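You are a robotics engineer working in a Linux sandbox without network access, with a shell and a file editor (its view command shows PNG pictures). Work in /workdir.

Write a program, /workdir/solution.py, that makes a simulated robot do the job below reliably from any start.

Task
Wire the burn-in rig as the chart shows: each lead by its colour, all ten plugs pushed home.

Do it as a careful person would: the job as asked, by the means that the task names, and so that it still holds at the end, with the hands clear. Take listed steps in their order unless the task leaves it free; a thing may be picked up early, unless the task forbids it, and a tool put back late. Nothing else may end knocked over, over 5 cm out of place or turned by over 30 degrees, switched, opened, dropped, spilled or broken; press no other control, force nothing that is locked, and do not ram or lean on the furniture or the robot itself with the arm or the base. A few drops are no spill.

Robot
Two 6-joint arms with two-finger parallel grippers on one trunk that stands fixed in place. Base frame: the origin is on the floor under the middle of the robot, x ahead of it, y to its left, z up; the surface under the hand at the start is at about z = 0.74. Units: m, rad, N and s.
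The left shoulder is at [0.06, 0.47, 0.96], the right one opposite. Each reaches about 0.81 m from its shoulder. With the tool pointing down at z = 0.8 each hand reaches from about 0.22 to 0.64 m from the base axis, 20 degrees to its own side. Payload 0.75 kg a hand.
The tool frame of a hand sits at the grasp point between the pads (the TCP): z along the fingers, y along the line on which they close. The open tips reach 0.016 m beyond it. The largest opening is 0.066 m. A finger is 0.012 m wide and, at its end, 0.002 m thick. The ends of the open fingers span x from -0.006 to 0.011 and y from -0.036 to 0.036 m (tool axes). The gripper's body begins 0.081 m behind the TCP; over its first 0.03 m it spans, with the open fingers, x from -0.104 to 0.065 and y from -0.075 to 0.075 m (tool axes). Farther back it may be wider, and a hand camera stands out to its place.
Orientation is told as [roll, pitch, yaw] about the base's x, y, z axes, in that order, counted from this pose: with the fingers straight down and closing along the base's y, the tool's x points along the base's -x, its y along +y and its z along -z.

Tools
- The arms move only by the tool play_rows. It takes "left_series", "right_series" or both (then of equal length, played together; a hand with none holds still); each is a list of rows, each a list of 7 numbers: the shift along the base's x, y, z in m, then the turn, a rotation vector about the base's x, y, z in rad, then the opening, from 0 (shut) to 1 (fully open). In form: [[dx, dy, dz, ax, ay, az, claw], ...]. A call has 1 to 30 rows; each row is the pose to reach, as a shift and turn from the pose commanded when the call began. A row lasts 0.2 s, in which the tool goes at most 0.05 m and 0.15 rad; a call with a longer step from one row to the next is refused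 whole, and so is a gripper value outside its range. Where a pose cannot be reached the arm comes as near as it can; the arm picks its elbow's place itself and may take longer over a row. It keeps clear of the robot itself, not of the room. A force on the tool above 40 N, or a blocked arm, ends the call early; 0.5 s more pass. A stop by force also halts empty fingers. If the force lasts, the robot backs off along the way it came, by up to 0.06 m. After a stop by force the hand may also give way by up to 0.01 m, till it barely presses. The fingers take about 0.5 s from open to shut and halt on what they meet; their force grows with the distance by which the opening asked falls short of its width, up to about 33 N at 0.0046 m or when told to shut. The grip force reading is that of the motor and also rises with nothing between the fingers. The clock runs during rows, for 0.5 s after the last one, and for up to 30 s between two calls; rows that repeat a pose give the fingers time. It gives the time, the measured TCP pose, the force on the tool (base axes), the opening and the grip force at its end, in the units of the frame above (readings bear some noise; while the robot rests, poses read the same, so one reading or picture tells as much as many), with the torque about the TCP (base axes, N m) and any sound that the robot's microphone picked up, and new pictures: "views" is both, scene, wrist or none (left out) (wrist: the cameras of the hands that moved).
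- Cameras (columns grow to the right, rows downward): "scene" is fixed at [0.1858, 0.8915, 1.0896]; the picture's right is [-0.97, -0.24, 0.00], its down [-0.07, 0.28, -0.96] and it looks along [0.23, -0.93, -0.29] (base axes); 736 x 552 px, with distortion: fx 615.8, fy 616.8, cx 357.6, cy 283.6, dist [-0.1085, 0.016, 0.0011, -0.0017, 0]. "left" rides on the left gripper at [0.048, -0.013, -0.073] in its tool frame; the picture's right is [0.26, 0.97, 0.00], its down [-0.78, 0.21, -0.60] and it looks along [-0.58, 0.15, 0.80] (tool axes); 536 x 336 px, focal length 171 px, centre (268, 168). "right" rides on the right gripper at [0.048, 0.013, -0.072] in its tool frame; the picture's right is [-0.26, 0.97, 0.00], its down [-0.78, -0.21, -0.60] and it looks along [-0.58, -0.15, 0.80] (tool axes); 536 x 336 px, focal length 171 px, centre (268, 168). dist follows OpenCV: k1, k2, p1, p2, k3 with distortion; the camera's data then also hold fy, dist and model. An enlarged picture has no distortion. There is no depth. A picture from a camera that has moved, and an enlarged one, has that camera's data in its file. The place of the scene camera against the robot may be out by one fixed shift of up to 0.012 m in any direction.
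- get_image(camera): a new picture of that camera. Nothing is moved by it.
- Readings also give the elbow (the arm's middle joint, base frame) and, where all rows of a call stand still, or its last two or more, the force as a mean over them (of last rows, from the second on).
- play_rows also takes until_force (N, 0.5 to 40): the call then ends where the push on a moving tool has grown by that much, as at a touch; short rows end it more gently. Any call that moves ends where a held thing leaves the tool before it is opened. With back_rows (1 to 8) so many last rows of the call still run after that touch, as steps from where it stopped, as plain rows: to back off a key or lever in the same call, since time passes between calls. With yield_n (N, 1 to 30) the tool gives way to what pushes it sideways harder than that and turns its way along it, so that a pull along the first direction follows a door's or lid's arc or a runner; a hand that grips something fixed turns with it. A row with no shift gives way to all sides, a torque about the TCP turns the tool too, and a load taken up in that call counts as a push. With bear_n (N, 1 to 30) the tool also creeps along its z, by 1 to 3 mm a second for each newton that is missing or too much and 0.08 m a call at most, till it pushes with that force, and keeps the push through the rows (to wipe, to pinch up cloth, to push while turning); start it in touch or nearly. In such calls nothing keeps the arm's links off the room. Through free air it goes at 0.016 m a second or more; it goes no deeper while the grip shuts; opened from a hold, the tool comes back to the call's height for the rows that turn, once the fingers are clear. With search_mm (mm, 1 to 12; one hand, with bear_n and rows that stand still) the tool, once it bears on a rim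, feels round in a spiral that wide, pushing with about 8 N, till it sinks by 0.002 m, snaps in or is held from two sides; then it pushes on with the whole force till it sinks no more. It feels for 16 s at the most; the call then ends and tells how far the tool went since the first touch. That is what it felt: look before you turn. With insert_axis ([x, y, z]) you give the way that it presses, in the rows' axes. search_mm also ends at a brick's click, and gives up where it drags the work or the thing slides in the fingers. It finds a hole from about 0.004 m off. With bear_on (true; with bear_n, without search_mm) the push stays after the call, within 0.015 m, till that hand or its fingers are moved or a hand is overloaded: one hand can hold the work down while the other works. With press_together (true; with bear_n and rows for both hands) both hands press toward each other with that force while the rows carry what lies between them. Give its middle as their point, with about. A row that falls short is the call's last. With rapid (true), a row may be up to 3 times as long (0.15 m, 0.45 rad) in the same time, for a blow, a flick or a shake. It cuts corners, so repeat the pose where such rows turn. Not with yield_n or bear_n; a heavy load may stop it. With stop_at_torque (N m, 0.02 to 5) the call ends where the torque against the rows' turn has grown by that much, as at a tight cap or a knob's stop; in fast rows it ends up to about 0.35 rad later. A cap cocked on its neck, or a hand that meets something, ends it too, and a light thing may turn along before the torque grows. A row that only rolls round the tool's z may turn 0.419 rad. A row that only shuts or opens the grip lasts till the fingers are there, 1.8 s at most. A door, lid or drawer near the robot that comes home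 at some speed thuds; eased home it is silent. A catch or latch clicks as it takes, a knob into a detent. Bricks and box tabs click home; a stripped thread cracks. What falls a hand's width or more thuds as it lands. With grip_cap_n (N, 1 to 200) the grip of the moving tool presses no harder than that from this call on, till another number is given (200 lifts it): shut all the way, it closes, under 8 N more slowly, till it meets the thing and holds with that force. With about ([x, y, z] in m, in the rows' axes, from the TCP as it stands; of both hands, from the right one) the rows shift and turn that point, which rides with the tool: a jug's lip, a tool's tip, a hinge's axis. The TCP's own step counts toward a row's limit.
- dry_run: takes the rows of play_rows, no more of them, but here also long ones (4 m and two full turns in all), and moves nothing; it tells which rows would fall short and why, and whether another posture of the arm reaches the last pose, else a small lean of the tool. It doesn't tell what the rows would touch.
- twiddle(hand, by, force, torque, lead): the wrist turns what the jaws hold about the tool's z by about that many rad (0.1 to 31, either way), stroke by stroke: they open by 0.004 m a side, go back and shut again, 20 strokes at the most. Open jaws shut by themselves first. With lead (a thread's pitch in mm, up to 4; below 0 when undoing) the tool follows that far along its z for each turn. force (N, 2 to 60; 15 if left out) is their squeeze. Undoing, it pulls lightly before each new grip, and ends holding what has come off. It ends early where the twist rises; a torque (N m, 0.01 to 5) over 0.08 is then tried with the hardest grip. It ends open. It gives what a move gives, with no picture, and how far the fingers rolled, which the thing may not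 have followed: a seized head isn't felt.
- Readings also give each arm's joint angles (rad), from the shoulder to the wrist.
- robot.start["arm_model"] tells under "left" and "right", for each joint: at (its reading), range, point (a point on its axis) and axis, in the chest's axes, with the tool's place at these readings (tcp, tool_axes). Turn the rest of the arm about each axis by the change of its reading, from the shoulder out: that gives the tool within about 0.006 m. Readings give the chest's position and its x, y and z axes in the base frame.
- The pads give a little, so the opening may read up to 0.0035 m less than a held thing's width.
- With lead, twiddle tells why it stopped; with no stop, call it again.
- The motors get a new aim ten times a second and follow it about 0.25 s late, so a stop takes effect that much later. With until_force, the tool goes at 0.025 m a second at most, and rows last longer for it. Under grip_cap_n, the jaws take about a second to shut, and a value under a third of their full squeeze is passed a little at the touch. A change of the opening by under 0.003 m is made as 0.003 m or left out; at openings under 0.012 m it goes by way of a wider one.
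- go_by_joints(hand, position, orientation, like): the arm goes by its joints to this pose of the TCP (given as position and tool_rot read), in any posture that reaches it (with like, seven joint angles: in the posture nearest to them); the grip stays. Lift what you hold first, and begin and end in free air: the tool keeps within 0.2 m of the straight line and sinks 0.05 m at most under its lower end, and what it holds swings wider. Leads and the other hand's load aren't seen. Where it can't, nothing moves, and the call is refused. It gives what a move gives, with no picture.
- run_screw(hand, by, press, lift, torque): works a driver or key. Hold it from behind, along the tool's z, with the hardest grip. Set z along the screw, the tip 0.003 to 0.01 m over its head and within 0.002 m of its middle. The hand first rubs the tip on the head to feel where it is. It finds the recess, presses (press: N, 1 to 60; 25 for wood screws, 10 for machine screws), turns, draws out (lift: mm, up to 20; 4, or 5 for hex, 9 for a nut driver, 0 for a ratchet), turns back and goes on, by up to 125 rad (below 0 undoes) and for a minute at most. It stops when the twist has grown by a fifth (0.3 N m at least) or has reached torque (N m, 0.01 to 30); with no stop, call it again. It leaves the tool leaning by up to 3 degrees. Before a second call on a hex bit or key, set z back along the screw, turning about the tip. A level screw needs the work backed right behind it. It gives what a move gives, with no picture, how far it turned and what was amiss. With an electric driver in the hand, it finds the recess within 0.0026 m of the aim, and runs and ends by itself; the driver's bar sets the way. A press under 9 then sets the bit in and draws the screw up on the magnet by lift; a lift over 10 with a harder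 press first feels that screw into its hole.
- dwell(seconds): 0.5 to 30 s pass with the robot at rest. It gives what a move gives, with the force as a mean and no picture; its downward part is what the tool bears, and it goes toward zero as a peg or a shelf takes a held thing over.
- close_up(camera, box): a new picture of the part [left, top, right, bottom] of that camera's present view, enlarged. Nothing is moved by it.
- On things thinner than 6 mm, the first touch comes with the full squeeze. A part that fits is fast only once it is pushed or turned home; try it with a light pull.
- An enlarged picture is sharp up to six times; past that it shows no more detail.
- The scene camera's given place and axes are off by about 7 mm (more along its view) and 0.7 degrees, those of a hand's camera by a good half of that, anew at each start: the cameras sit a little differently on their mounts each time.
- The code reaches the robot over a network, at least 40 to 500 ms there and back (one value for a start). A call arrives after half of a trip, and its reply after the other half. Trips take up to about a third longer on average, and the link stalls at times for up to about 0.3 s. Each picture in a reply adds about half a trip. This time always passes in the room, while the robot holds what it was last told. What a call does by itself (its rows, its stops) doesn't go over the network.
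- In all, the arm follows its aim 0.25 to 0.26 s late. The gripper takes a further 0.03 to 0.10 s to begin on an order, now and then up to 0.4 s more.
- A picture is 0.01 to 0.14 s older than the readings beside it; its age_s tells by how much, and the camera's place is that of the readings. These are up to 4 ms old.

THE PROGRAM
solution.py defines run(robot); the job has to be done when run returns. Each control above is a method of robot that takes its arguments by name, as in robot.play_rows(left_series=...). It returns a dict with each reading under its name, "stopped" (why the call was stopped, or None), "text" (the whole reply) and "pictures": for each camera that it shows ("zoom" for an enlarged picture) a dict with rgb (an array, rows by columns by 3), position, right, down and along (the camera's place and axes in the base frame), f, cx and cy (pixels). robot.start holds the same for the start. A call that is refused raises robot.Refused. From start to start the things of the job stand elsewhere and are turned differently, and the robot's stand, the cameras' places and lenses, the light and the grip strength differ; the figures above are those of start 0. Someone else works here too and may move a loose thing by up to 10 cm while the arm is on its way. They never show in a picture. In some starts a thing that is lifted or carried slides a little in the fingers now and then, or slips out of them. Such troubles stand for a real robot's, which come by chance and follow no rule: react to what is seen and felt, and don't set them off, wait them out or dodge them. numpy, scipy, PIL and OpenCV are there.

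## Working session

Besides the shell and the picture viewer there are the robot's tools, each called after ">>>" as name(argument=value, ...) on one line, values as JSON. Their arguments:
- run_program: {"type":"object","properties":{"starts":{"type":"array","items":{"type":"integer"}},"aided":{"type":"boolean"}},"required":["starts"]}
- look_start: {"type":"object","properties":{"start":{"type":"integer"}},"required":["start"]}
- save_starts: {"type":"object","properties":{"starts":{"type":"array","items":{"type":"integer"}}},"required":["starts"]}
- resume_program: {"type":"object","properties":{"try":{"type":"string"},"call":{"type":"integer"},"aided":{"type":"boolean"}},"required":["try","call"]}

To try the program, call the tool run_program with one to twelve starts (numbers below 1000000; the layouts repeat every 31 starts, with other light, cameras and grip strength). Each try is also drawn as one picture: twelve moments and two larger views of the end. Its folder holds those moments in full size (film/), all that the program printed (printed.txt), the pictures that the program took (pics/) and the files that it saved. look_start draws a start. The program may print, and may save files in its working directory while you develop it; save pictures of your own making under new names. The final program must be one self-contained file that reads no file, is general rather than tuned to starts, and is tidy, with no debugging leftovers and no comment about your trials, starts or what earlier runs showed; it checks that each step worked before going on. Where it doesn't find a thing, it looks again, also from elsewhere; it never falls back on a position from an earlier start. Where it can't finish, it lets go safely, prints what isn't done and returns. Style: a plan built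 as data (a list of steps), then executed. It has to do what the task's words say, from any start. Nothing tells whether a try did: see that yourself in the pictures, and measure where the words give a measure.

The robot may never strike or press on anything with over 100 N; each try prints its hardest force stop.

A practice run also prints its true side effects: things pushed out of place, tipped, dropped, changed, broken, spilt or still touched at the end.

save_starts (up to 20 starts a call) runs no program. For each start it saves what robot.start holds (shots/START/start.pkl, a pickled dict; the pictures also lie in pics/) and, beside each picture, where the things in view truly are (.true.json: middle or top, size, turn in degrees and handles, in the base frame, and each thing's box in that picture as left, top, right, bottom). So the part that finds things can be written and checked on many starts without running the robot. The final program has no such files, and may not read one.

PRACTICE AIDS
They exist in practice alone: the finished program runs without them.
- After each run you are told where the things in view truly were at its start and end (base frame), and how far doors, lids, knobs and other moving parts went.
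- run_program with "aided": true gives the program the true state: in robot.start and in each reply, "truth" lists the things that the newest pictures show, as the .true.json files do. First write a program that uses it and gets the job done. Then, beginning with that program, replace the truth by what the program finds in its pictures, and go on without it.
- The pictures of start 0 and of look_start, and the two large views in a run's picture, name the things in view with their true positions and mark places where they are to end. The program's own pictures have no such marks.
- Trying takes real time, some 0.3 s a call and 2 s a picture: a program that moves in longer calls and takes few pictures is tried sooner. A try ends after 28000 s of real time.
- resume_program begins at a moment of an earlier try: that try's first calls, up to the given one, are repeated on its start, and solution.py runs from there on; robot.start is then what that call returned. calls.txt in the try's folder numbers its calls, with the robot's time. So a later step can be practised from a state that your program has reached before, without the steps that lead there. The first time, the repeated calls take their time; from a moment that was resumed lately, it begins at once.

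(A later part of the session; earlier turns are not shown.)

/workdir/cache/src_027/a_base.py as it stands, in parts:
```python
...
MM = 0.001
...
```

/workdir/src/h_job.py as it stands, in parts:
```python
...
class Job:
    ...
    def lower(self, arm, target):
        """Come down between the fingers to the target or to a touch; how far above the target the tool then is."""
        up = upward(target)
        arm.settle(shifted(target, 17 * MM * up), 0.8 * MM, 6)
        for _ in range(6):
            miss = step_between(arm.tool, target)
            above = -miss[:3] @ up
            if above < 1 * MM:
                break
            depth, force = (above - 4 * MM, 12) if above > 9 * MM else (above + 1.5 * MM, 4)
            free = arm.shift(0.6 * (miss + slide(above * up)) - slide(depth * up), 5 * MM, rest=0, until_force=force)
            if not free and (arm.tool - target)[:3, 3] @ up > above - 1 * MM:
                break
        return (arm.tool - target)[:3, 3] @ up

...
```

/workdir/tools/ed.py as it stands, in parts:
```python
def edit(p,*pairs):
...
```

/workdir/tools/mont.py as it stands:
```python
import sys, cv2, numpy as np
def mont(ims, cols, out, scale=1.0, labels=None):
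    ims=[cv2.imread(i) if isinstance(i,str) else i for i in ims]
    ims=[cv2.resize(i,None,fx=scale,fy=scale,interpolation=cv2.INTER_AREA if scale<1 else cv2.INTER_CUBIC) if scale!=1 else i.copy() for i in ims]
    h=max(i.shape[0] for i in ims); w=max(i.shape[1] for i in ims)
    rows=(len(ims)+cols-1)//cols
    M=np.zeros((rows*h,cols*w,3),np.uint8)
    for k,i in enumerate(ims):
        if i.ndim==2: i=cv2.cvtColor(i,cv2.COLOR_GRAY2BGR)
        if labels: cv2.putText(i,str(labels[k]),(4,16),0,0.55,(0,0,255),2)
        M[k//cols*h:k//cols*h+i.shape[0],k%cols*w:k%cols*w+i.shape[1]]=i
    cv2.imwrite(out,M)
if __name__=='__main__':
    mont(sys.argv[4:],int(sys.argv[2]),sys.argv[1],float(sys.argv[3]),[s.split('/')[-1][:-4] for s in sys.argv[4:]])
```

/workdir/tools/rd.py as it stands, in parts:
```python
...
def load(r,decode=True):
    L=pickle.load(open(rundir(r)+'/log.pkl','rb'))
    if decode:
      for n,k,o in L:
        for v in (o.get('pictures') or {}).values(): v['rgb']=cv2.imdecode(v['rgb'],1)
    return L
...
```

```bash
cd /workdir; cat src/g_plan.py; cat tools/rec.py tools/wrap.py tools/ed.py
```

```text
from fb_chart import *
# ---------------------------------------------------------------- choosing grips and places

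TOE, HEEL = FINGER_OUTLINE[1:3] * [MM, 0, MM]
STAND_FRONT, STAND_TOP, SHOULDER_RADIUS = 0.175, 0.843, 0.108
SEATED = np.array([-2.0, 0, 1.0]) * MM
# How far the finger tips reach past a plug's axis: for a firm hold, and to stay above cords that lie beside it.
DEEP, SHALLOW = 8.5 * MM, 1.5 * MM
STEEPEST = 0.75
# How much wider than a plug the fingers open, and what each choice costs.
MARGINS = ((12 * MM, 0), (7 * MM, 1.5))


def seated_frame(socket):
    return pose(socket_place(socket) + SEATED)


def corners(low, high, counts=(2, 2, 2)):
    return np.stack(np.meshgrid(*map(np.linspace, low, high, counts)), -1).reshape(-1, 3)


GRIPPER_BODY = corners([-0.104, -0.075, -0.14], [0.065, 0.075, -0.081], (5, 5, 3))
CAMERA_BODY = corners([-0.015] * 3, [0.015] * 3)


def hand_points(arm, gap):
    """Points on the fingers, and on the gripper's body and the camera, in the tool's frame."""
    heights = np.array([0, 8, 16, 26, 36, 46, 58, 72]) * MM
    front, rear, _, outer = finger_bounds(heights)
    fingers = [np.c_[x, side * (gap / 2 + np.minimum(outer, 27.5 * MM)), 16.5 * MM - heights]
               for x in (front, (front + rear) / 2, rear) for side in (1, 0, -1)]
    return np.concatenate(fingers), np.r_[GRIPPER_BODY, arm.seat[:3, 3] + CAMERA_BODY]


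def from_stand(arm, points):
    """How far points in the base frame keep from the robot's stand and from the shoulders on it."""
    x, y, z = points.T
    from_shoulder = np.hypot(x - arm.points[1, 0], abs(y) - abs(arm.points[1, 1]))
    return min(np.maximum(x - STAND_FRONT, z - STAND_TOP).min(),
               np.maximum(from_shoulder - SHOULDER_RADIUS, abs(z - 0.9) - 0.1).min())


def clearance(arm, tool, gap, sockets):
    """How far the hand is from the table, the boxes, the plugs in these sockets, and the robot's own stand."""
    fingers, body = hand_points(arm, gap)
    points = carry(tool, np.r_[fingers, body])
    boxes = [([0, RIG_ENDS[0], -1], [0.2, RIG_ENDS[1], RIG_TOP + 2 * MM])]
    boxes += [(socket_place(name) - [0.045, 0.01, 0.006], socket_place(name) + [0, 0.01, 0.007]) for name in sockets]
    return min(*(np.maximum(low - points, points - high).max(1).min() for low, high in boxes),
               from_stand(arm, carry(inverse(arm.base), points)), 10 * (points[len(fingers):, 2].min() - 7 * MM))


def allowed(arm, tool, gap):
    """Whether the robot, which keeps clear of itself by its own readings, lets the hand go to a pose that it reaches."""
    read = arm.chain(arm.joints_for(tool))[2]
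    return from_stand(arm, carry(read, np.concatenate(hand_points(arm, gap)))) > 4.5 * MM


def at_ease(arm, tool, bend=0.22):
    """Whether the arm reaches the pose with its wrist bent by at least so much, and with room in its other joints."""
    joints = arm.joints_for(tool, slack=bend / 2)
    return joints is not None and joints[4] > bend and abs(joints[3]) < 1.6


def turns_short(arm, start, end):
    """Whether the joints' ranges let the hand turn the short way round between two poses that it reaches."""
    change = arm.joints_for(end, exact=False) - arm.joints_for(start, exact=False)
    return abs(arm.axes[0, 2] * change[0] + arm.sign * change[5]) < math.pi + 0.2


def upward(tool):
    """The steepest way up between the fingers."""
    return unit(Z - tool[:3, 1] * tool[2, 1])


def tips_above(tool, gap, floor):
    """The pose, drawn up as far as keeps the finger tips from lying much beyond the floor."""
    tips = carry(tool, [tip + side * (gap / 2 + 2 * MM) * Y for tip in (TOE, HEEL) for side in (1, -1)])
    lowest = floor + 3 * MM if floor else -3 * MM
    return shifted(tool, upward(tool) * max(0, lowest - tips[:, 2].min()) / upward(tool)[2])


class Grip:
    """A way to take a plug so far behind its front: the hand leaning along it, perhaps reversed, and rolled about it."""

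    def __init__(self, arm, plug, cost, width, margin, back, lean, flip=0.0, roll=0.0, reach=DEEP, past=0.0, direct=False):
        self.arm, self.width, self.opening, self.roll, self.reach, self.past = arm, width, width + margin, roll, reach, past
        self.direct, self.kind, self.posture = direct, (arm.side, back, flip, reach, direct), (arm.side, flip)
        self.info = (arm.side, 'direct' if direct else 'relay', back / MM, lean, flip, roll, margin / MM, reach / MM)  # DEV
        axes = tool_axes(flip, lean)
        toe, heel = axes @ TOE, axes @ HEEL
        deepest = plug.frame @ pose(axes=turn(roll * X)) @ pose(
            [-back, 0, -reach - min(toe[2], heel[2])] - (toe + heel) / 2 * [1, 1, 0], axes)
        self.tool = tips_above(deepest, self.opening, plug.floor)
        self.frame = inverse(plug.frame) @ self.tool
        self.depth = reach - np.linalg.norm(self.tool[:3, 3] - deepest[:3, 3])
        self.cost = cost + 900 * max(0, min(reach, 5 * MM) - self.depth)

    def laying(self, frame):
        """The tool's pose for laying the plug down at this frame, rolled so far past flat if the hand can be."""
        for steepest in np.linspace(STEEPEST, 0, 4):
            unrolled = pose(axes=turn((np.clip(self.roll + self.past, -steepest, steepest) - self.roll) * X))
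            tool = tips_above(frame @ unrolled @ self.frame, self.opening, 0)
            if carry(tool, GRIPPER_BODY)[:, 2].min() > 10 * MM:
                break
        return tool


def direct_grips(arms, plug):
    """The grips that can put the plug in straight away."""
    for arm, (margin, tight), back, lean in itertools.product(
            arms if abs(plug.roll) < 0.9 else (), MARGINS, (14 * MM, 11 * MM, 19 * MM), (0.45, 0.55, 0.35, 0.62, 0.27, 0.2)):
        yield Grip(arm, plug, tight + 8 * abs(lean - 0.44) + 300 * abs(back - 14 * MM),
                   2 * plug.shape.half_width, margin, back, lean, direct=True)


def moving_grips(arms, plug, moved):
    """The grips, on the body's sides or faces or on the sleeve, that can only move the plug to a better place.

    A plug that is tilted though it has been moved is kept so by its cord.  It is to be rolled past flat, which
    takes a grip on the sleeve.
    """
    shape, edge_on, past = plug.shape, -math.copysign(math.pi / 2, plug.roll), -plug.roll * moved
    holds = [(2 * half, back, base + slant, reach, 10 * abs(slant) + 100 * abs(back - 14 * MM) + 2 * (reach < DEEP)
              + (22 if moved else 11) * max(0, abs(base + past) - STEEPEST))
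             for half, base in ((shape.half_width, 0), (shape.half_height, edge_on))
             for reach in (DEEP, SHALLOW) for back in (14 * MM, 7 * MM, 21 * MM) for slant in (0, 0.11, -0.11, 0.2, -0.2)]
    holds += [(6 * MM, back, tilt - plug.roll, DEEP, 100 * back + 22 * max(0, abs(tilt - plug.roll + past) - STEEPEST))
              for back in (39 * MM, 50 * MM) for tilt in (0, 0.2, -0.2, 0.32, -0.32, 0.43, -0.43, 0.55, -0.55)]
    for arm, (margin, tight), flip, lean, (width, back, roll, reach, cost) in itertools.product(
            arms, MARGINS, (0, math.pi), (0.0, 0.2, 0.4), holds):
        tilt = abs(plug.roll + roll)
        if tilt < STEEPEST:
            yield Grip(arm, plug, 8 + cost + tight + flip / 4 + lean + 3 * tilt + 30 * max(0, tilt - 0.39),
                       width, margin, back, lean + plug.pitch * math.cos(flip) / 2, flip, roll, reach, past)


def cord_grips(arms, stretches, end, anchor):
    """The grips on stretches of a cord, the cheaper the nearer they are to its end."""
    for stretch, arm, flip, lean, roll in itertools.product(
            stretches, arms, (0, math.pi), (0, 0.35), (0, 0.2, -0.2, 0.35, -0.35, 0.48, -0.48)):
        distance = np.linalg.norm(stretch.middle - end)
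        if distance > 0.04 and np.linalg.norm(stretch.middle - anchor) > 0.09:
            grip = Grip(arm, stretch, 30 * distance + lean + 30 * roll ** 2, 3 * MM, 13 * MM, -MIDDLE[0], lean, flip, roll)
            grip.kind = tuple(np.round(stretch.middle / 0.04))
            yield grip


def crowding(clutter, grip):
    """How much of other leads lies where the fingers come down and close, from 0 to 1."""
    half = grip.opening / 2 + 3 * MM
    points = np.mgrid[-3 * MM:12 * MM:MM, -half:half:MM, TOE[2]:1].reshape(3, -1).T
    weights = np.where((abs(points[:, 1]) < grip.width / 2) | (grip.reach == DEEP), 1, 0.2)
    return min(1.0, sample(clutter, cells(carry(grip.tool, points))[None])[0] @ weights / 30)


def can_insert(arm, frame, gap, socket, taken, room=2.5 * MM, bend=0.22):
    """Whether a hand whose pose in the plug's frame is this one can push it into the socket."""
    tool = seated_frame(socket) @ frame
    return (clearance(arm, tool, gap, taken) > room
            and at_ease(arm, shifted(tool, 5 * MM * X), bend) and at_ease(arm, shifted(tool, -45 * MM * X), bend))


class Errand:
    """One plug's way to its socket: chooses grips and places, and remembers those that have been tried."""

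    def __init__(self, arms, colour, socket, taken):
        self.arms, self.colour, self.socket, self.taken = arms, colour, socket, taken
        self.failed_grips, self.failed_arms, self.tried_places = [], [], []

    def penalty(self, grip):
        return 4 * self.failed_grips.count(grip.kind) + 2.5 * grip.direct * self.failed_arms.count(grip.arm)

    def inserts(self, grip):
        return can_insert(grip.arm, grip.frame, grip.width + 8 * MM, self.socket, self.taken)

    def leads_home(self, grip, tool):
        return turns_short(grip.arm, tool, seated_frame(self.socket) @ grip.frame)

    def best_grip(self, choices, clutter, posture=None):
        """The cheapest of the grips that can be made, with a preference for this posture; or None."""
        rated = []
        for grip in choices:
            room = clearance(grip.arm, grip.tool, grip.opening, self.taken)
            if room > -1 * MM and grip.depth > -1.5 * MM:
                rated.append((grip.cost + self.penalty(grip) + 18 * crowding(clutter, grip)
                              + 1500 * max(0, 5 * MM - room) - 2 * (grip.posture == posture), grip))
        for cost, grip in sorted(rated, key=lambda pair: pair[0]):
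            if (at_ease(grip.arm, grip.tool, 0.2) and allowed(grip.arm, grip.tool, grip.opening)
                    and (not grip.direct or self.inserts(grip) and self.leads_home(grip, grip.tool))):
                trace('grip', grip.info, cost, grip.depth / MM)  # DEV
                return grip
        return None

    def best_place(self, plug, grip, clutter, bend, anchor, tether):
        """A clear place where this grip can lay the plug and from which it can go into the socket, or None.

        It lies no farther than the tether from the anchor, the lead's other end.  Places are preferred that don't fold
        the cord, and that still do when it draws the plug back and round toward its root, the part of it that stays
        where it is.  A tilt that has outlasted a move comes from a kink.  A mild one is put up with; one that keeps the
        plug on its side is bent back, by turning the plug against it.
        """
        root, tilt = plug.middle - 0.2 * attitude(plug.heading + bend)[:, 0], abs(plug.roll)
        kinked = bool(self.tried_places) and 0.3 < tilt < 1.15
        counter = math.copysign(1.3, bend) * (bool(self.tried_places) and tilt >= 1.15)
        roll = kinked * np.clip(plug.roll, -STEEPEST, STEEPEST)
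        height = PLUG_HEIGHT + 6 * MM * abs(roll)
        laid = Plug(self.colour, plug_frame(height * Z, attitude(0, 0, roll)))
        direct = [choice for choice in direct_grips(self.arms, laid) if self.inserts(choice)]
        direct = [choice for choice in direct if choice.cost < min(other.cost for other in direct) + 1.5 + kinked]

        @functools.cache
        def next_cost(x, y, heading):
            frame = plug_frame([x, y, height], attitude(heading, 0, roll))
            return next((self.penalty(choice) for choice in sorted(direct, key=self.penalty)
                         if clearance(choice.arm, frame @ choice.frame, choice.opening, self.taken) > 8 * MM
                         and at_ease(choice.arm, frame @ choice.frame) and self.leads_home(choice, frame @ choice.frame)),
                        24 if kinked else 12)

        def strain(middle, heading):
            return wrapped(heading - heading_of(middle - root) + kinked * bend - counter)

        def rough_cost(middle, heading):
            move, chord, fold = np.linalg.norm(middle - plug.middle), np.linalg.norm(middle - root), abs(strain(middle, heading))
            return (60 * float(sample(crowd, cells(middle)[None, None])[0, 0]) + 10 * move + 30 * (move < 0.035)
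                    + 100 * max(0, np.linalg.norm(middle - anchor) - tether) + 15 * max(0, 0.19 + 0.06 * tilt - chord)
                    + 4 * abs(middle[1] - socket_place(self.socket)[1]) + 0.6 * abs(wrapped(heading - counter)) + (0.8 + 2 * tilt) * fold
                    + 8 * max(0, fold - 1.1) + 25 * max(0, (plug.middle - middle) @ unit(plug.middle - root) - 0.06)
                    + sum(4 * (np.linalg.norm(middle - place) < 0.06) for place in self.tried_places)
                    + sum(4 * (middle[0] > -0.13 and abs(middle[1] - socket_place(name)[1]) < 0.03) for name in self.taken))

        crowd, best = cv2.blur(clutter, (31, 31)) + cv2.blur(clutter, (61, 61)), (math.inf, None)
        places = itertools.product(np.mgrid[-0.24:-0.055:0.015, -0.45:0.55:0.015, PLUG_HEIGHT:1].reshape(3, -1).T,
                                   np.radians(np.arange(-150, 181, 30) if counter else np.arange(-135, 181, 45)))
        for cost, middle, heading in sorted(((rough_cost(*place), *place) for place in places), key=lambda entry: entry[0])[:2000]:
            frame = plug_frame(middle, attitude(heading))
            tool = grip.laying(frame)
            if cost >= best[0]:
                break
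            if (clearance(grip.arm, tool, grip.opening, self.taken) > 10 * MM and at_ease(grip.arm, tool, 0.2)
                    and turns_short(grip.arm, grip.tool, tool)):
                sprung = middle + unit(plug.middle - middle) * min(0.04, np.linalg.norm(plug.middle - middle) / 2)
                swung = heading - np.clip(strain(middle, heading), -0.9, 0.9)
                cost += sum(weight * next_cost(*np.round(place[:2] / 0.015) * 0.015, round((way - counter) / 0.2) * 0.2)
                            for weight, place, way in ((0.5, middle, heading), (0.3, middle, swung), (0.2, sprung, swung)))
                best = min(best, (cost, frame), key=lambda entry: entry[0])
        trace('place', best[0], best[1] is not None and (carry(best[1], MIDDLE) / MM, math.degrees(heading_of(best[1][:3, 0]))))  # DEV
        return best[1]


def tugging_place(grip, end, anchor, taken):
    """Where to draw a gripped cord so that its end follows toward the middle of the table, and where that gets to."""
    held, best = inverse(grip.frame), (math.inf, None, end)
    start = carry(grip.tool @ held, MIDDLE)
    for length, way in itertools.product(np.linspace(0.06, 0.24, 7), np.radians(np.arange(0, 360, 15))):
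        shift = length * attitude(way)[:, 0]
        place, tool = start + shift, shifted(grip.tool, shift)
        drawn = max(0, np.linalg.norm(place - end) - np.linalg.norm(start - end) - 0.02)
        stretched = max(0, np.linalg.norm(place - anchor) - np.linalg.norm(start - anchor))
        reached = end + drawn * unit(place - end)
        cost = 6 * max(0, abs(reached[0] + 0.12) - 0.05) - min(drawn, 0.07) + 3 * stretched + 0.3 * (length + abs(place[0] + 0.11))
        if cost < best[0] and clearance(grip.arm, tool, grip.opening, taken) > 10 * MM and at_ease(grip.arm, tool, 0.2):
            best = cost, tool @ held, reached
    return best[1:]


def wiring_order(chart, plugs):
    """The (colour, socket, plug's place) to work through, so that no plug gets buried and no lead dragged."""
    jobs = []
    for colour, sockets in chart.items():
        sockets = sorted(sockets, key=SOCKETS.get)
        places = sorted((plug.middle for plug in plugs if plug.colour == colour), key=lambda place: place[1])
        if len(places) < len(sockets):
            nearest = min(sockets, key=lambda name: min([abs(socket_place(name)[1] - p[1]) for p in places], default=0))
            places = [places[0] if places and name == nearest else None for name in sockets]
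        jobs += [(colour, socket, place) for socket, place in zip(sockets, places)]

    def cost(job):
        colour, socket, place = job
        if place is None:
            return 1000
        mouth, others = socket_place(socket), [other for other in jobs if other is not job and other[2] is not None]
        buried = sum(p[0] > -0.11 and abs(p[1] - mouth[1]) < 0.055 for _, _, p in others)
        drag = sum(max(0, np.linalg.norm(mouth - p) - np.linalg.norm(place - p)) for c, _, p in others if c == colour)
        return 10 * buried + 100 * drag - 20 * place[0]

    order = []
    while jobs:
        order.append(jobs.pop(int(np.argmin([cost(job) for job in jobs]))))
    return order
import pickle
np.set_printoptions(precision=1, suppress=True, linewidth=250)
CAP = 2300
class Cap(Exception): pass
class Recorder:
    def __init__(s, robot):
        global trace
        Recorder.last = s
        s.robot, s.log, s.Refused, s.lines, s.job, s.time, s.pics = robot, [], robot.Refused, [], None, 0, 0
        s.start = robot.start; s.keep('start', {}, robot.start); trace = s.note
    def keep(s, name, kw, o):
        o = dict(o); s.time = o.get('time', s.time)
        if o.get('pictures'):
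            o['pictures'] = {k: dict(v, rgb=cv2.imencode('.png', np.asarray(v['rgb']), [cv2.IMWRITE_PNG_COMPRESSION, 1])[1]) for k, v in o['pictures'].items()}
            if s.job and 'camera' in kw and kw['camera'] != 'scene':
                a = s.job.arms[kw['camera'] == 'right']; o['state'] = dict(camera=a.camera, seat=a.seat, tool=a.tool, gap=a.gap, table=a.table, base=a.base)
        s.log.append((name, kw, o))
        if o.get('pictures'): s.pics = len(s.log) - 1
        if o.get('stopped') and 'search_mm' not in kw and not ('until_force' in kw and 'as was asked;' in o['stopped']): s.note('STOP', o['stopped'])
        if o.get('heard') and 'search_mm' not in kw: s.note('HEARD', o['heard'])
        if 'out of reach' in o.get('text', ''): s.note('REACH', [l for l in o['text'].split('\n') if 'out of reach' in l])
    def note(s, *a):
        def f(v):
            if isinstance(v, (float, np.floating)): return '%.2f' % v
            if isinstance(v, (tuple, list)): return '(' + ' '.join(map(f, v)) + ')'
            return ' '.join(str(v).split())
        s.lines.append('%4.0f #%d ' % (s.time, s.pics) + ' '.join(map(f, a)))
    def __getattr__(s, name):
        def call(**kw):
            if s.time > CAP: raise Cap()
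            o = getattr(s.robot, name)(**kw); s.keep(name, kw, o); return o
        return call
    def save(s):
        pickle.dump(s.log, open('log.pkl', 'wb')); open('trace.txt', 'w').write('\n'.join(s.lines) + '\n')
_run = run
def run(robot):
    try: _run(robot)
    except Cap: print('CAP', len(Recorder.last.job.seated))
    finally: Recorder.last.save()
def edit(p,*pairs):
    p='/workdir/src/'+p; t=open(p).read()
    for a,b in pairs:
        if isinstance(a,tuple):
            i=t.index(a[0]); j=t.index(a[1],i) if a[1] else len(t); t=t[:i]+b+t[j:]
        else:
            assert t.count(a)==1,(a,t.count(a)); t=t.replace(a,b)
    open(p,'w').write(t)
```

```bash
cd /workdir; ls runs | tail -8; grep -n "STOP" runs/043*/trace.txt runs/044*/trace.txt; cat tools/calls.py; cat tools/stat.py
```

```text
038_start53
038_start57
039_start28
040_start28
041_start28
042_start20
043_start28
044_start20
runs/043_start28/trace.txt:62: 459 #80 STOP stopped in row 2 (left hand): the force on the tool passed its limit at 40 N (the readings are from after the stop); the commanded pose is now the measured one
from rd import *
r=sys.argv[1]; L=load(r,False); a,b=map(int,sys.argv[2:4])
for i in range(a,b):
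    n,k,o=L[i]
    if n=='play_rows':
        s='left' if 'left_series' in k else 'right'; R=np.array(k[s+'_series'])
        print(i,'%.0f'%o['time'],s[0],len(R),k.get('until_force',''),(R[-1,:3]*1000).round(),(np.array(o[s+'_position'])*1000).round(),o[s+'_wrist_force'],o[s+'_finger_gap'],str(o['stopped'] or '')[:60])
    else: print(i,n)
import sys,glob,re,collections
for d in sorted(glob.glob('/workdir/runs/%03d_*'%int(sys.argv[1])),key=lambda d:int(d.split('start')[1])):
    try: T=open(d+'/trace.txt').read().split('\n')
    except: continue
    out=[]
    for l in T:
        w=l.split()[2:]
        if not w: continue
        s=' '.join(w)
        if w[0]=='TRY':
            tag=w[1][0]+'>'+w[2][0]+w[3]
            if tag!=(last if out else None): out.append(' '+tag+':'); last=tag
        elif w[0]=='GRIP': out.append('r' if 'relay' in s else 'd')
        elif w[0]=='lowered' and float(s.split('[')[1].split()[2])>8: out.append('^')
        elif w[0]=='gripped': g=float(w[1]); out.append('' if 18.5<g<19.4 or 10<g<11 else '(%.1f)'%g)
        elif s.startswith('NOT PICKED'): out.append('x' if 'True' in s else '?')
        elif s.startswith('NO GRIP'): out.append('' if out[-1]=='?' else 'G')
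        elif s.startswith('no snap'): out.append('n')
        elif w[0]=='STOP': out.append('B' if 'blocked' in s else 'F' if 'force' in s else 'S')
        elif s.startswith('INSERT FAILED'): out.append('!')
        elif w[0]=='SEATED': out.append('+')
        elif w[0]=='HEARD' and w[1]!='snap': out.append('<'+w[1]+'>')
        elif w[0]=='TUG': out.append('T')
        elif w[0]=='cannot': out.append('c')
        elif w[0]=='FAILED': out.append('[F]')
    print(d.split('start')[1],T[-2].split()[0]+'s',''.join(out))
```

```bash
cd /workdir/tools; sed -n 52,70p ../runs/043_start28/trace.txt | cut -c1-220; python calls.py 43:28 78 100
cat > lowstat.py <<'E'
from rd import *
import glob,sys
# forces during lowering calls: progress and upward force
rows=[]
for st in (28,29,30,51,57,34,36,37,41,43,50,53):
    L=load('38:%d'%st,False)
    pos={}
    for i,(n,k,o) in enumerate(L):
        for s in ('left','right'):
            if n=='play_rows' and s+'_series' in k and k.get('until_force') in (12,4):
                dz=(o[s+'_position'][2]-pos[s][2])*1000
                rows.append((st,i,k['until_force'],dz,np.array(k[s+'_series'])[-1,2]*1000,o[s+'_wrist_force'][2],bool(o['stopped'])))
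            if s+'_position' in o: pos[s]=o[s+'_position']
R=np.array(rows,float)
np.set_printoptions(precision=1,suppress=True,linewidth=200)
print(len(R)); print(np.percentile(R[:,5],[5,25,50,75,95,99]))
print(R[(R[:,3]>-1)&(R[:,6]==0)][:,[0,1,2,3,4,5]].shape)
S=R[(R[:,3]>-1)&(R[:,6]==0)]
print(np.percentile(S[:,5],[5,25,50,75,95,99]))
print(S[S[:,5]>7])
S=R[(R[:,3]<=-1)]
print(np.percentile(S[:,5],[5,25,50,75,95,99]))
E
python lowstat.py
```

```text
 436 #64 TRY yellow SOURCE 1
 439 #78 sight 0.91 [-0.1 -0. 0.3 0.8 0.2 1.1]
 439 #78 spot yellow 1.00 0.99 [-66.4 206. 5.8] 102.00 0.00 0.00
 439 #78 spot green 1.00 0.88 [-236.2 102.9 5. ] 90.00 0.00 0.00
 439 #78 spot blue 1.00 0.92 [-38.5 196.6 6.7] 90.00 0.00 0.00
 439 #78 spot white 0.55 0.30 [-33.1 192. 7.2] 342.00 0.81 0.00
 439 #78 grip (left direct 14.00 0.35 0.00 0.00 7.00 8.50) 9.05 8.50
 443 #80 close 0.97 [ 0. -0.4 0.3] 6.15 0.00 0.00 0.00
 443 #80 grip (left direct 14.00 0.35 0.00 0.00 7.00 8.50) 7.59 8.50
 443 #80 GRIP [-64.3 191.8 6.2] 98.56 0.00 0.00 (left direct 14.00 0.35 0.00 0.00 7.00 8.50)
 459 #80 STOP stopped in row 2 (left hand): the force on the tool passed its limit at 40 N (the readings are from after the stop); the commanded pose is now the measured one
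 459 #80 lowered [ 3.3 -3.9 11.9 -7.3 -19.6 -0.7]
 462 #80 NOT PICKED True
 462 #80 TRY yellow SOURCE 1
 465 #98 sight 0.91 [-0.1 -0.1 0.2 -0.4 0.6 1.1]
 465 #98 spot yellow 1.00 0.99 [-65.3 206. 5.8] 96.00 0.00 0.00
 465 #98 spot green 1.00 0.87 [-236. 103.2 5.1] 90.00 0.00 0.00
 465 #98 spot blue 1.00 0.89 [-36.8 196.1 4.9] 96.00 0.00 0.00
 465 #98 grip (left direct 11.00 0.35 0.00 0.00 7.00 8.50) 9.52 8.50
78 close_up
79 443 l 11  [  50.  -62. -245.] [401. 170. 844.] [0.8, -1.0, 2.1] 0.0659 
80 close_up
81 445 l 5  [0. 0. 0.] [399. 172. 841.] [-1.7, 2.6, 1.1] 0.027 
82 447 l 7  [ -2.  14. -54.] [396. 184. 789.] [-0.2, -0.8, 1.8] 0.027 
83 448 l 2  [  1.   1. -11.] [395. 189. 776.] [-3.7, 2.9, 0.3] 0.027 
84 449 l 2  [ 2. -3.  1.] [397. 187. 776.] [-3.2, 5.1, 1.0] 0.027 
85 450 l 2  [ 0. -2.  0.] [398. 185. 776.] [-5.0, 3.5, 2.0] 0.027 
86 451 l 2  [-1.  0.  1.] [397. 185. 776.] [-3.9, 2.7, 2.0] 0.027 
87 452 l 2  [-1.  0.  0.] [398. 184. 776.] [-1.5, 2.7, 1.3] 0.027 
88 453 l 2  [-1.  1.  0.] [398. 184. 776.] [2.5, -1.7, 0.7] 0.027 
89 454 l 3 12 [ -1.   1. -12.] [399. 182. 771.] [-1.2, 0.2, 10.0] 0.0267 
90 455 l 2 12 [-1.  2. -8.] [399. 182. 771.] [-1.9, -0.8, 19.0] 0.0265 
91 456 l 2 12 [-1.  2. -7.] [399. 182. 771.] [-6.2, 4.6, 27.3] 0.0265 
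92 457 l 2 12 [-2.  2. -7.] [400. 181. 771.] [-8.5, 5.7, 32.2] 0.0265 
93 458 l 2 12 [-2.  2. -7.] [400. 181. 770.] [-8.3, 8.1, 36.4] 0.0265 
94 459 l 2 12 [-2.  2. -7.] [400. 181. 772.] [-0.6, 0.4, 4.7] 0.027 stopped in row 2 (left hand): the force on the tool passed i
95 461 l 5  [0. 0. 0.] [400. 181. 772.] [-1.4, 0.9, 2.2] 0.027 
96 462 l 3  [ 0. -5. 30.] [399. 180. 791.] [0.0, 0.2, -4.1] 0.027 
97 465 l 12  [-52.  58. 282.] [ 354.  229. 1076.] [1.7, -2.1, -0.6] 0.0659 
98 close_up
99 469 l 11  [  49.  -63. -246.] [403. 170. 843.] [-0.2, -0.3, 0.9] 0.0659 
757
[-0.2  1.3  1.9  2.5  4.3  6.2]
(52, 6)
[0.3 1.5 2.2 3.8 6.3 7.9]
[[ 29.  406.    4.    0.   -3.1   7.9   0. ]
 [ 51.  571.    4.    0.1  -3.    7.9   0. ]]
[0.2 1.4 2.  2.5 4.1 6.1]
```

```bash
cd /workdir/tools; cat > e.py <<'E'
from ed import edit
edit('h_job.py',("""            if not free and (arm.tool - target)[:3, 3] @ up > above - 1 * MM:
""","""            if arm.force[2] > 8 or not free and (arm.tool - target)[:3, 3] @ up > above - 1 * MM:
"""))
E
python e.py; cd ..; sh dev.sh; cp solution.py cache/dev_045.py; cat src/a_base.py src/b_rig.py
```

```text
import collections
import functools
import itertools
import math
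import re  # DEV

import cv2
import numpy as np
from scipy.spatial.transform import Rotation

MM = 0.001
TABLE = 0.74
X, Y, Z = np.eye(3)
trace = lambda *a: None  # DEV


# ---------------------------------------------------------------- poses

def unit(v):
    return v / np.maximum(np.linalg.norm(v, axis=-1, keepdims=True), 1e-12)


def turn(vector):
    return cv2.Rodrigues(np.asarray(vector, float))[0]


def turn_of(matrix):
    return Rotation.from_matrix(matrix).as_rotvec()


def pose(place=(0, 0, 0), axes=None):
    out = np.eye(4)
    out[:3, 3] = place
    if axes is not None:
        out[:3, :3] = axes
    return out


def inverse(frame):
    return pose(-frame[:3, :3].T @ frame[:3, 3], frame[:3, :3].T)


def carry(frame, points):
    return np.asarray(points, float) @ frame[:3, :3].T + frame[:3, 3]


def shifted(frame, shift):
    return pose(frame[:3, 3] + shift, frame[:3, :3])


def slide(shift):
    return np.r_[shift, 0, 0, 0]


def nudged(frame, step, pivot=None):
    """The frame shifted by step[:3] and turned by step[3:] about the pivot (its own origin if none)."""
    pivot = frame[:3, 3] if pivot is None else pivot
    spin = turn(step[3:])
    return pose(pivot + spin @ (frame[:3, 3] - pivot) + step[:3], spin @ frame[:3, :3])


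def step_between(start, end, pivot=None):
    """The step for which nudged(start, step, pivot) is end."""
    pivot = start[:3, 3] if pivot is None else pivot
    spin = end[:3, :3] @ start[:3, :3].T
    return np.r_[end[:3, 3] - pivot - spin @ (start[:3, 3] - pivot), turn_of(spin)]


def tool_axes(heading, lean=0.0):
    """Fingers down, the camera looking along the heading, the tips leaning that way."""
    return turn(heading * Z) @ turn(-lean * Y) @ np.diag([-1.0, 1.0, -1.0])


def heading_of(vector):
    return math.atan2(vector[1], vector[0])


def wrapped(angle):
    return (angle + math.pi) % (2 * math.pi) - math.pi


# ---------------------------------------------------------------- pictures

class Picture:
    """One image with its lens; points are given in the camera's own axes."""

    def __init__(self, data):
        self.rgb = np.asarray(data['rgb'], np.float32)
        self.grey = self.rgb.mean(2)
        self.focal = float(data['f'])
        self.centre = np.array([data['cx'], data['cy']], float) - 0.5
        self.size = np.array(self.grey.shape[::-1])
        axes = np.array([data['right'], data['down'], data['along']], float).T
        self.stated = pose(data['position'], Rotation.from_matrix(axes).as_matrix())

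    def pixels(self, points):
        return points[..., :2] / np.maximum(points[..., 2:], 1e-3) * self.focal + self.centre

    def rays(self, pixels):
        flat = (np.asarray(pixels, float) - self.centre) / self.focal
        return np.concatenate([flat, np.ones_like(flat[..., :1])], -1)

    def shows(self, points, margin=0.0):
        pixels = self.pixels(points)
        return (points[..., 2] > 0.02) & ((pixels >= margin) & (pixels <= self.size - 1 - margin)).all(-1)


def sample(image, pixels):
    pixels = np.asarray(pixels, np.float32)
    return cv2.remap(image, pixels[..., 0], pixels[..., 1], cv2.INTER_LINEAR, borderMode=cv2.BORDER_REPLICATE)


def flattened(picture, camera, corner, across, down, size):
    """The picture redrawn on the plane corner + column * across + row * down, and where it covers it."""
    lens = np.array([[picture.focal, 0, picture.centre[0]], [0, picture.focal, picture.centre[1]], [0, 0, 1]])
    warp = lens @ camera[:3, :3].T @ np.c_[across, down, corner - camera[:3, 3]]
    image = cv2.warpPerspective(picture.rgb, warp, size, flags=cv2.INTER_LINEAR | cv2.WARP_INVERSE_MAP)
    seen = cv2.warpPerspective(np.ones(picture.grey.shape, np.uint8), warp, size,
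                               flags=cv2.INTER_NEAREST | cv2.WARP_INVERSE_MAP)
    depth = warp[2, 0] * np.arange(size[0]) + warp[2, 1] * np.arange(size[1])[:, None] + warp[2, 2]
    seen = (seen > 0) & (depth > 0)
    return image * seen[..., None], seen


def nearest_edges(image, pixels, normals, reach, least):
    """How far along each normal the image rises most steeply, and whether it rises by at least that much."""
    steps = np.arange(-int(reach) - 2, int(reach) + 3, dtype=float)
    line = pixels[:, None] + normals[:, None] * steps[:, None]
    side = normals[:, None, ::-1] * [0.7, -0.7]
    profile = (sample(image, line - side) + sample(image, line) + sample(image, line + side)) / 3
    rise = profile[:, 2:] - profile[:, :-2]
    peak = (rise[:, 1:-1] >= rise[:, :-2]) & (rise[:, 1:-1] >= rise[:, 2:])
    best = np.argmax(np.where(peak, rise[:, 1:-1], 0) / (1 + (steps[2:-2] / (reach + 0.5)) ** 2), 1)
    rows = np.arange(len(best))
    before, top, after = rise[rows, best], rise[rows, best + 1], rise[rows, best + 2]
    fraction = 0.5 * (before - after) / np.minimum(before - 2 * top + after, -1e-6)
    return steps[2:-2][best] + np.clip(fraction, -0.5, 0.5), peak[rows, best] & (top > least)


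def fit_camera(prior, pivot, spread, measure, reaches, guess=None):
    """Refine the camera's pose against a model until the model's edges lie on the picture's.

    measure(camera, reach) yields (picture, model points, normals, offsets, weights).  spread is the prior's
    information matrix about the pivot.  Returns the pose, the information that the pictures gave, and the
    number of edge points that agree.
    """
    camera, gained, agreeing = prior if guess is None else guess, np.zeros((6, 6)), 0
    for reach in reaches:
        slopes, misses, weights, widths = [], [], [], []
        for picture, points, normals, offsets, weight in measure(camera, reach):
            local = carry(inverse(camera), points)
            scale = picture.focal / local[:, 2]
            pull = np.c_[normals, -(normals * local[:, :2]).sum(1) / local[:, 2]] * scale[:, None] @ camera[:3, :3].T
            slopes.append(-np.c_[pull, np.cross(points - pivot, pull)])
            misses.append(offsets)
            weights.append(weight / (0.3 ** 2 + (0.15 * MM * scale) ** 2))
            widths.append(np.maximum(0.8, 0.35 * reach * scale))
        if not slopes:
            return prior, np.zeros((6, 6)), 0
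        slopes, misses, weights, widths = map(np.concatenate, (slopes, misses, weights, widths))
        moved, step = step_between(prior, camera, pivot), np.zeros(6)
        for _ in range(5):
            left = (misses - slopes @ step) / widths
            trust = weights / (1 + left ** 2) ** 2
            gained = slopes.T @ (slopes * trust[:, None])
            step = np.linalg.solve(gained + spread, slopes.T @ (trust * misses) - spread @ moved)
        camera, agreeing = nudged(camera, step, pivot), int((abs(left) < 1).sum())
    return camera, gained, agreeing


def likely_poses(picture, camera, pivot, doubt, points, grain, agreement, keep=3):
    """Camera poses within the doubt that suit the picture best, tried in steps of about `grain` pixels."""
    pixels = picture.pixels(carry(inverse(camera), points))
    root = np.linalg.cholesky(doubt)
    slopes = np.stack([(picture.pixels(carry(inverse(nudged(camera, 0.01 * step, pivot)), points)) - pixels).ravel()
                       for step in root.T]) / 0.01
    modes, sizes, _ = np.linalg.svd(slopes / math.sqrt(len(points)), full_matrices=False)
    counts = np.minimum(2.5 * sizes[:4] / (1.5 * grain), [15, 15, 3, 1]).round().astype(int)
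    grids = [np.linspace(-2.5, 2.5, 2 * count + 1) if count else [0.0] for count in counts]
    trials = np.stack(np.meshgrid(*grids), -1).reshape(-1, 4) @ modes[:, :4].T
    score = agreement(pixels + (trials @ slopes).reshape(len(trials), -1, 2), grain) - 0.004 * (trials ** 2).sum(1)
    return [nudged(camera, root @ trials[index], pivot) for index in np.argsort(-score)[:keep]]
from a_base import *
# ---------------------------------------------------------------- the rig and its print

# Outlines of the printed type, 100 units high; a second loop is a hole.
TYPE = {
    '1': '-8,50 -32,34 -32,18 -9,32 -9,-35 -33,-35 -33,-50 33,-50 33,-35 11,-35 11,50',
    '2': '20,45 10,49 -5,50 -19,46 -29,35 -33,22 -15,21 -9,33 2,35 11,31 14,21 11,13 5,6 -17,-13 -28,-26 -34,-37 '
         '-34,-50 34,-50 34,-34 -11,-34 -4,-23 23,0 31,13 33,25 29,38',
    '3': '-12,49 -26,40 -33,24 -15,23 -10,32 0,35 10,32 14,23 12,14 5,9 -9,8 -9,-6 5,-7 13,-12 16,-21 11,-32 0,-35 '
         '-11,-32 -17,-21 -35,-22 -29,-37 -18,-47 0,-50 14,-48 26,-42 34,-30 35,-19 31,-8 23,-2 13,1 27,9 32,21 '
         '30,35 24,43 14,48 2,50',
    '4': '4,50 -38,-14 -38,-29 7,-29 7,-50 26,-50 26,-29 38,-29 38,-15 26,-15 26,50 | 7,31 7,-15 -22,-15',
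    'A': '-12,50 -48,-50 -28,-50 -19,-25 19,-25 28,-50 48,-50 12,50 | 0,33 14,-9 -14,-9',
    'B': '-44,50 -44,-50 8,-50 26,-46 38,-38 44,-24 41,-10 34,-3 21,2 33,9 38,22 35,36 25,46 5,50 | '
         '-23,-7 8,-7 18,-10 23,-21 19,-30 7,-34 -23,-34 | -23,34 3,34 14,31 18,21 14,12 5,9 -23,9',
    'C': '20,47 1,50 -19,46 -34,35 -42,21 -45,1 -42,-21 -33,-37 -17,-47 1,-50 20,-47 35,-39 46,-23 29,-17 20,-29 '
         '2,-34 -12,-30 -21,-20 -25,0 -22,18 -13,30 1,34 18,30 27,19 45,24 35,40',
    'D': '-44,50 -44,-50 0,-50 16,-46 28,-39 38,-27 43,-10 43,12 39,25 32,36 20,44 8,48 -6,50 | '
         '-24,34 -6,34 9,30 18,22 23,9 23,-8 19,-19 12,-28 -2,-34 -24,-34',
    'E': '-40,50 -40,-50 40,-50 40,-34 -20,-34 -20,-7 32,-7 32,9 -20,9 -20,34 37,34 37,50',
    'K': '-45,50 -45,-50 -24,-50 -24,-13 -13,-5 22,-50 46,-50 1,8 42,50 19,50 -24,5 -24,50',
    'O': '-18,47 -34,38 -44,24 -48,1 -44,-22 -35,-37 -20,-47 0,-50 18,-47 33,-39 43,-25 48,-1 45,20 36,36 21,46 '
         '0,50 | 0,34 14,30 23,21 28,1 24,-19 15,-30 0,-34 -15,-30 -24,-19 -28,0 -24,20 -15,30',
    'P': '-41,50 -41,-50 -21,-50 -21,-15 8,-15 24,-11 35,-2 41,17 37,33 27,45 6,50 | '
         '-21,34 4,34 16,30 20,18 16,5 4,1 -21,1',
    'R': '-43,50 -43,-50 -23,-50 -23,-11 0,-11 23,-50 45,-50 19,-8 34,1 42,19 38,35 27,46 7,50 | '
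         '-23,34 5,34 17,30 21,20 17,9 6,5 -23,5',
    'S': '-16,48 -29,42 -37,26 -35,12 -26,2 -10,-4 12,-10 20,-17 19,-28 11,-33 -2,-34 -14,-30 -21,-20 -40,-24 '
         '-32,-41 -18,-48 0,-50 18,-48 32,-40 40,-24 37,-9 26,2 -11,13 -17,22 -12,32 0,35 12,32 19,24 37,27 '
         '30,41 17,48 0,50',
    'U': '-42,50 -42,-14 -37,-33 -24,-45 -1,-50 23,-45 37,-33 42,-14 42,50 22,50 22,-12 16,-28 0,-34 -16,-28 '
         '-22,-12 -22,50',
    'W': '-66,50 -43,-50 -18,-50 0,27 18,-50 43,-50 66,50 47,50 30,-30 11,50 -11,50 -30,-30 -47,50',
}

# The rig's frame lies on the table under socket 3: x into the boxes, y along them to the left, z up.
SOCKETS = {'POWER DC': 385, 'DOCK A': 285, 'DOCK B': 175, 'SOURCE 1': 84, 'SOURCE 2': 42, 'SOURCE 3': 0,
           'SOURCE 4': -42, 'SOURCE DC': -84, 'DOCK C': -175, 'DOCK D': -285}
SOCKET_HEIGHT = 28 * MM
RIG_TOP = 58.3 * MM
RIG_ENDS = (-330 * MM, 420 * MM)
COLOUR_BAR = ((220, 210, 40), (50, 200, 210), (50, 190, 60), (210, 60, 200), (220, 60, 55), (60, 70, 215))


def socket_place(name):
    return np.array([0, SOCKETS[name] * MM, SOCKET_HEIGHT])


def glyph(letter, right, up, height):
    return [np.array([point.split(',') for point in loop.split()], float) * height / 100 + [right, up]
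            for loop in TYPE[letter].split('|')]


def oblong(right, up, width, height):
    return np.array([[-1, -1], [1, -1], [1, 1], [-1, 1]]) * [width / 2, height / 2] + [right, up]


def disc(right, up, diameter):
    angles = np.linspace(0, 2 * math.pi, 24, endpoint=False)
    return np.c_[np.cos(angles), np.sin(angles)] * diameter / 2 + [right, up]


def rig_marks():
    """All print as (face, loops, light on dark?, stroke width), in mm to the right and up as it is read."""
    marks = []

    def write(face, letters, light):
        for letter, right, up, height in letters:
            height *= {'C': 1.03, 'O': 1.03, '3': 1.005, 'D': 0.985, 'K': 1.025}.get(letter, 1)
            marks.append((face, glyph(letter, right, up, height), light, 0.18 * height))

    for name, place in SOCKETS.items():
        box, label = name.split()
        at, light = -place, box != 'POWER'
        if label == 'DC':
            write('front', [('D', at - 6.75, 46, 13.65), ('C', at + 6.95, 46, 13.65)], light)
            marks.append(('rim', [disc(at, 28, 8.1), disc(at, 28, 6.3)], True, 0.9) if light else
                         ('rim', [disc(at, 28, 6.8)], False, 3.0))
        else:
            nudge = {'1': 0.15, '2': -0.3, '3': -0.3, 'A': -0.2, 'C': -0.1}.get(label, 0)
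            write('front', [(label, at + nudge, 46.05, 13.85)], light)
            marks.append(('rim', [oblong(at, 28, 16.9, 7.3), oblong(at, 28, 15.0, 5.3)], True, 0.9))
        if box == 'DOCK':
            first = -28.7 if label in 'ABC' else -28.8
            offsets = (0, 13.2, 26.75, 40.1, {'A': 57.1, 'B': 57.6, 'C': 57.45, 'D': 57.65}[label])
            write('top', [(c, at + first + o, 16.1, 12.65) for c, o in zip('DOCK' + label, offsets)], True)
        elif box == 'POWER':
            write('top', [(c, at + o, 19.4, 9.0) for c, o in zip('POWER', (-20.1, -10.9, 0.15, 10.85, 19.9))], False)
            marks += [('top', [oblong(at, 58.35 + 7.7 * i, 42.1, 3.2)], False, 3.2) for i in range(7)]
        elif label == 'DC':
            write('top', [('D', at - 8.7, 22.6, 16.95), ('C', at + 8.55, 22.6, 16.95)], False)
        else:
            nudge = {'1': 0.45, '2': -0.4, '3': -0.5}.get(label, 0)
            write('top', [(label, at + nudge, 22.65, 24.5)], False)
    marks.append(('top', [oblong(0, 54.7, 210.2, 99.3)], True, 4.0))
    return marks


def on_face(face, flat):
    flat = np.asarray(flat, float) * MM
    right, up = flat[..., 0], flat[..., 1]
    if face == 'top':
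        return np.stack([up, -right, np.full_like(up, RIG_TOP)], -1)
    return np.stack([np.full_like(up, -0.45 * MM if face == 'rim' else 0), -right, up], -1)


def rig_edges():
    """Points on the print's edges, their directions (the light side to the left) and stroke widths."""
    points, tangents, strokes = [], [], []
    for face, loops, light, stroke in rig_marks():
        for index, loop in enumerate(loops):
            if (cv2.contourArea(loop.astype(np.float32), True) > 0) != ((index == 0) == light):
                loop = loop[::-1]
            for start, end in zip(loop, np.roll(loop, -1, 0)):
                count = max(1, round(np.linalg.norm(end - start) / max(1.2, stroke * 0.7)))
                points.append(on_face(face, start + (end - start) * ((np.arange(count) + 0.5) / count)[:, None]))
                tangents += [unit(on_face(face, end) - on_face(face, start))] * count
                strokes += [stroke * MM] * count
    return np.concatenate(points), np.array(tangents), np.array(strokes)


RIG_EDGES = rig_edges()


def rig_lines(picture, camera, free):
    """The print's edge points that a picture shows: their numbers, pixels, normals and stroke widths in pixels."""
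    points, tangents, strokes = RIG_EDGES
    outward = np.where(points[:, 2:] < RIG_TOP - MM, -X, Z)
    local = carry(inverse(camera), points)
    chosen = np.flatnonzero(free & ((unit(camera[:3, 3] - points) * outward).sum(1) > 0.12) & picture.shows(local, 4))
    local, tangents = local[chosen], tangents[chosen]
    pixels = picture.pixels(local)
    normals = unit(picture.pixels(local + 0.1 * MM * tangents @ camera[:3, :3]) - pixels)[:, ::-1] * [1, -1]
    inward = np.cross(outward[chosen], tangents) * strokes[chosen, None]
    return chosen, pixels, normals, ((picture.pixels(local + inward @ camera[:3, :3]) - pixels) * normals).sum(1)


def measure_rig(pictures, camera, reach, unhidden):
    points, free = RIG_EDGES[0], unhidden.copy()
    for picture in sorted(pictures, key=lambda p: -p.focal):
        chosen, pixels, normals, widths = rig_lines(picture, camera, free)
        if not len(chosen):
            continue
        free[chosen] = False
        span = max(1.5, reach * picture.focal / np.median(carry(inverse(camera), points[chosen])[:, 2]))
        offsets, found = nearest_edges(picture.grey, pixels, normals, span, 14)
        found &= widths > 1.0
        weights = np.clip(widths[found] / 3, 0, 1) ** 2 * 0.3
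        yield picture, points[chosen[found]], normals[found], offsets[found], weights


def sight_rig(pictures, camera, pivot, doubt, unhidden):
    """The camera's pose from the rig's print, the information in it, and the share of the print that agrees."""
    spread, picture = np.linalg.inv(doubt), pictures[-1]
    chosen, _, normals, widths = rig_lines(picture, camera, unhidden)
    kept = np.flatnonzero(widths > 1.3)
    if len(kept) < 40:
        return camera, np.zeros((6, 6)), 0.0
    kept = kept[::1 + len(kept) // 250]
    points, normals, widths = RIG_EDGES[0][chosen[kept]], normals[kept], widths[kept]

    def agreement(pixels, blur):
        smooth = cv2.GaussianBlur(picture.grey, (0, 0), blur)
        across = normals * np.minimum(widths / 2, 2 * blur)[:, None]
        return np.clip(sample(smooth, pixels + across) - sample(smooth, pixels - across), -40, 40).mean(1) / 40

    blur = max(0.7, np.median(widths) / 3)
    guesses = likely_poses(picture, camera, pivot, doubt, points, blur, agreement)
    fits = [fit_camera(camera, pivot, spread, lambda c, reach: measure_rig(pictures, c, reach, unhidden),
                       np.array([3, 2, 1.3, 0.8, 0.5]) * MM, guess) for guess in guesses]
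    camera, information, _ = max(fits, key=lambda fit: fit[2])
    share = agreement(picture.pixels(carry(inverse(camera), points))[None], 0.7)[0]
    return camera, information, share


def source_label(scale):
    """The source's top as it looks from above, with x up and y to the left."""
    image = np.full((int(120 * scale * 4), int(230 * scale * 4), 3), 60, np.uint8)

    def paint(loops, colour):
        cv2.fillPoly(image, [np.int32((loop * [1, -1] + [115, 115]) * scale * 4) for loop in loops], colour)

    paint([oblong(0, 55, 210, 100)], (220, 220, 220))
    for index, colour in enumerate(COLOUR_BAR):
        paint([oblong(-55 + 27.5 * index, 57.7, 27.5, 18)], colour)
    for face, loops, light, _ in rig_marks():
        if face == 'top' and not light and abs(loops[0][:, 0]).max() < 105:
            paint(loops, (60, 60, 60))
    return cv2.resize(image, None, fx=0.25, fy=0.25, interpolation=cv2.INTER_AREA).astype(np.float32)


def search_rig(picture, camera):
    """The rig's rough pose in the base frame from the label on the source, and how well it matches."""
    cell, best = 2 * MM, (-1.0, None)
    label = source_label(MM / cell)
    for heading in np.radians(np.arange(-24, 25, 2.0)):
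        axes = turn(heading * Z)
        corner = np.array([0.5, 0, TABLE + RIG_TOP]) + axes @ [0.3, 0.42, 0]
        image, _ = flattened(picture, camera, corner, -cell * axes[:, 1], -cell * axes[:, 0], (420, 260))
        score = cv2.matchTemplate(image, label, cv2.TM_CCOEFF_NORMED)
        row, column = np.unravel_index(np.argmax(np.nan_to_num(score)), score.shape)
        if score[row, column] > best[0]:
            place = corner - axes @ [(row - 0.5) * cell + 115 * MM, (column - 0.5) * cell + 115 * MM, RIG_TOP]
            best = float(score[row, column]), pose(place, axes)
    return best[1], best[0]
```

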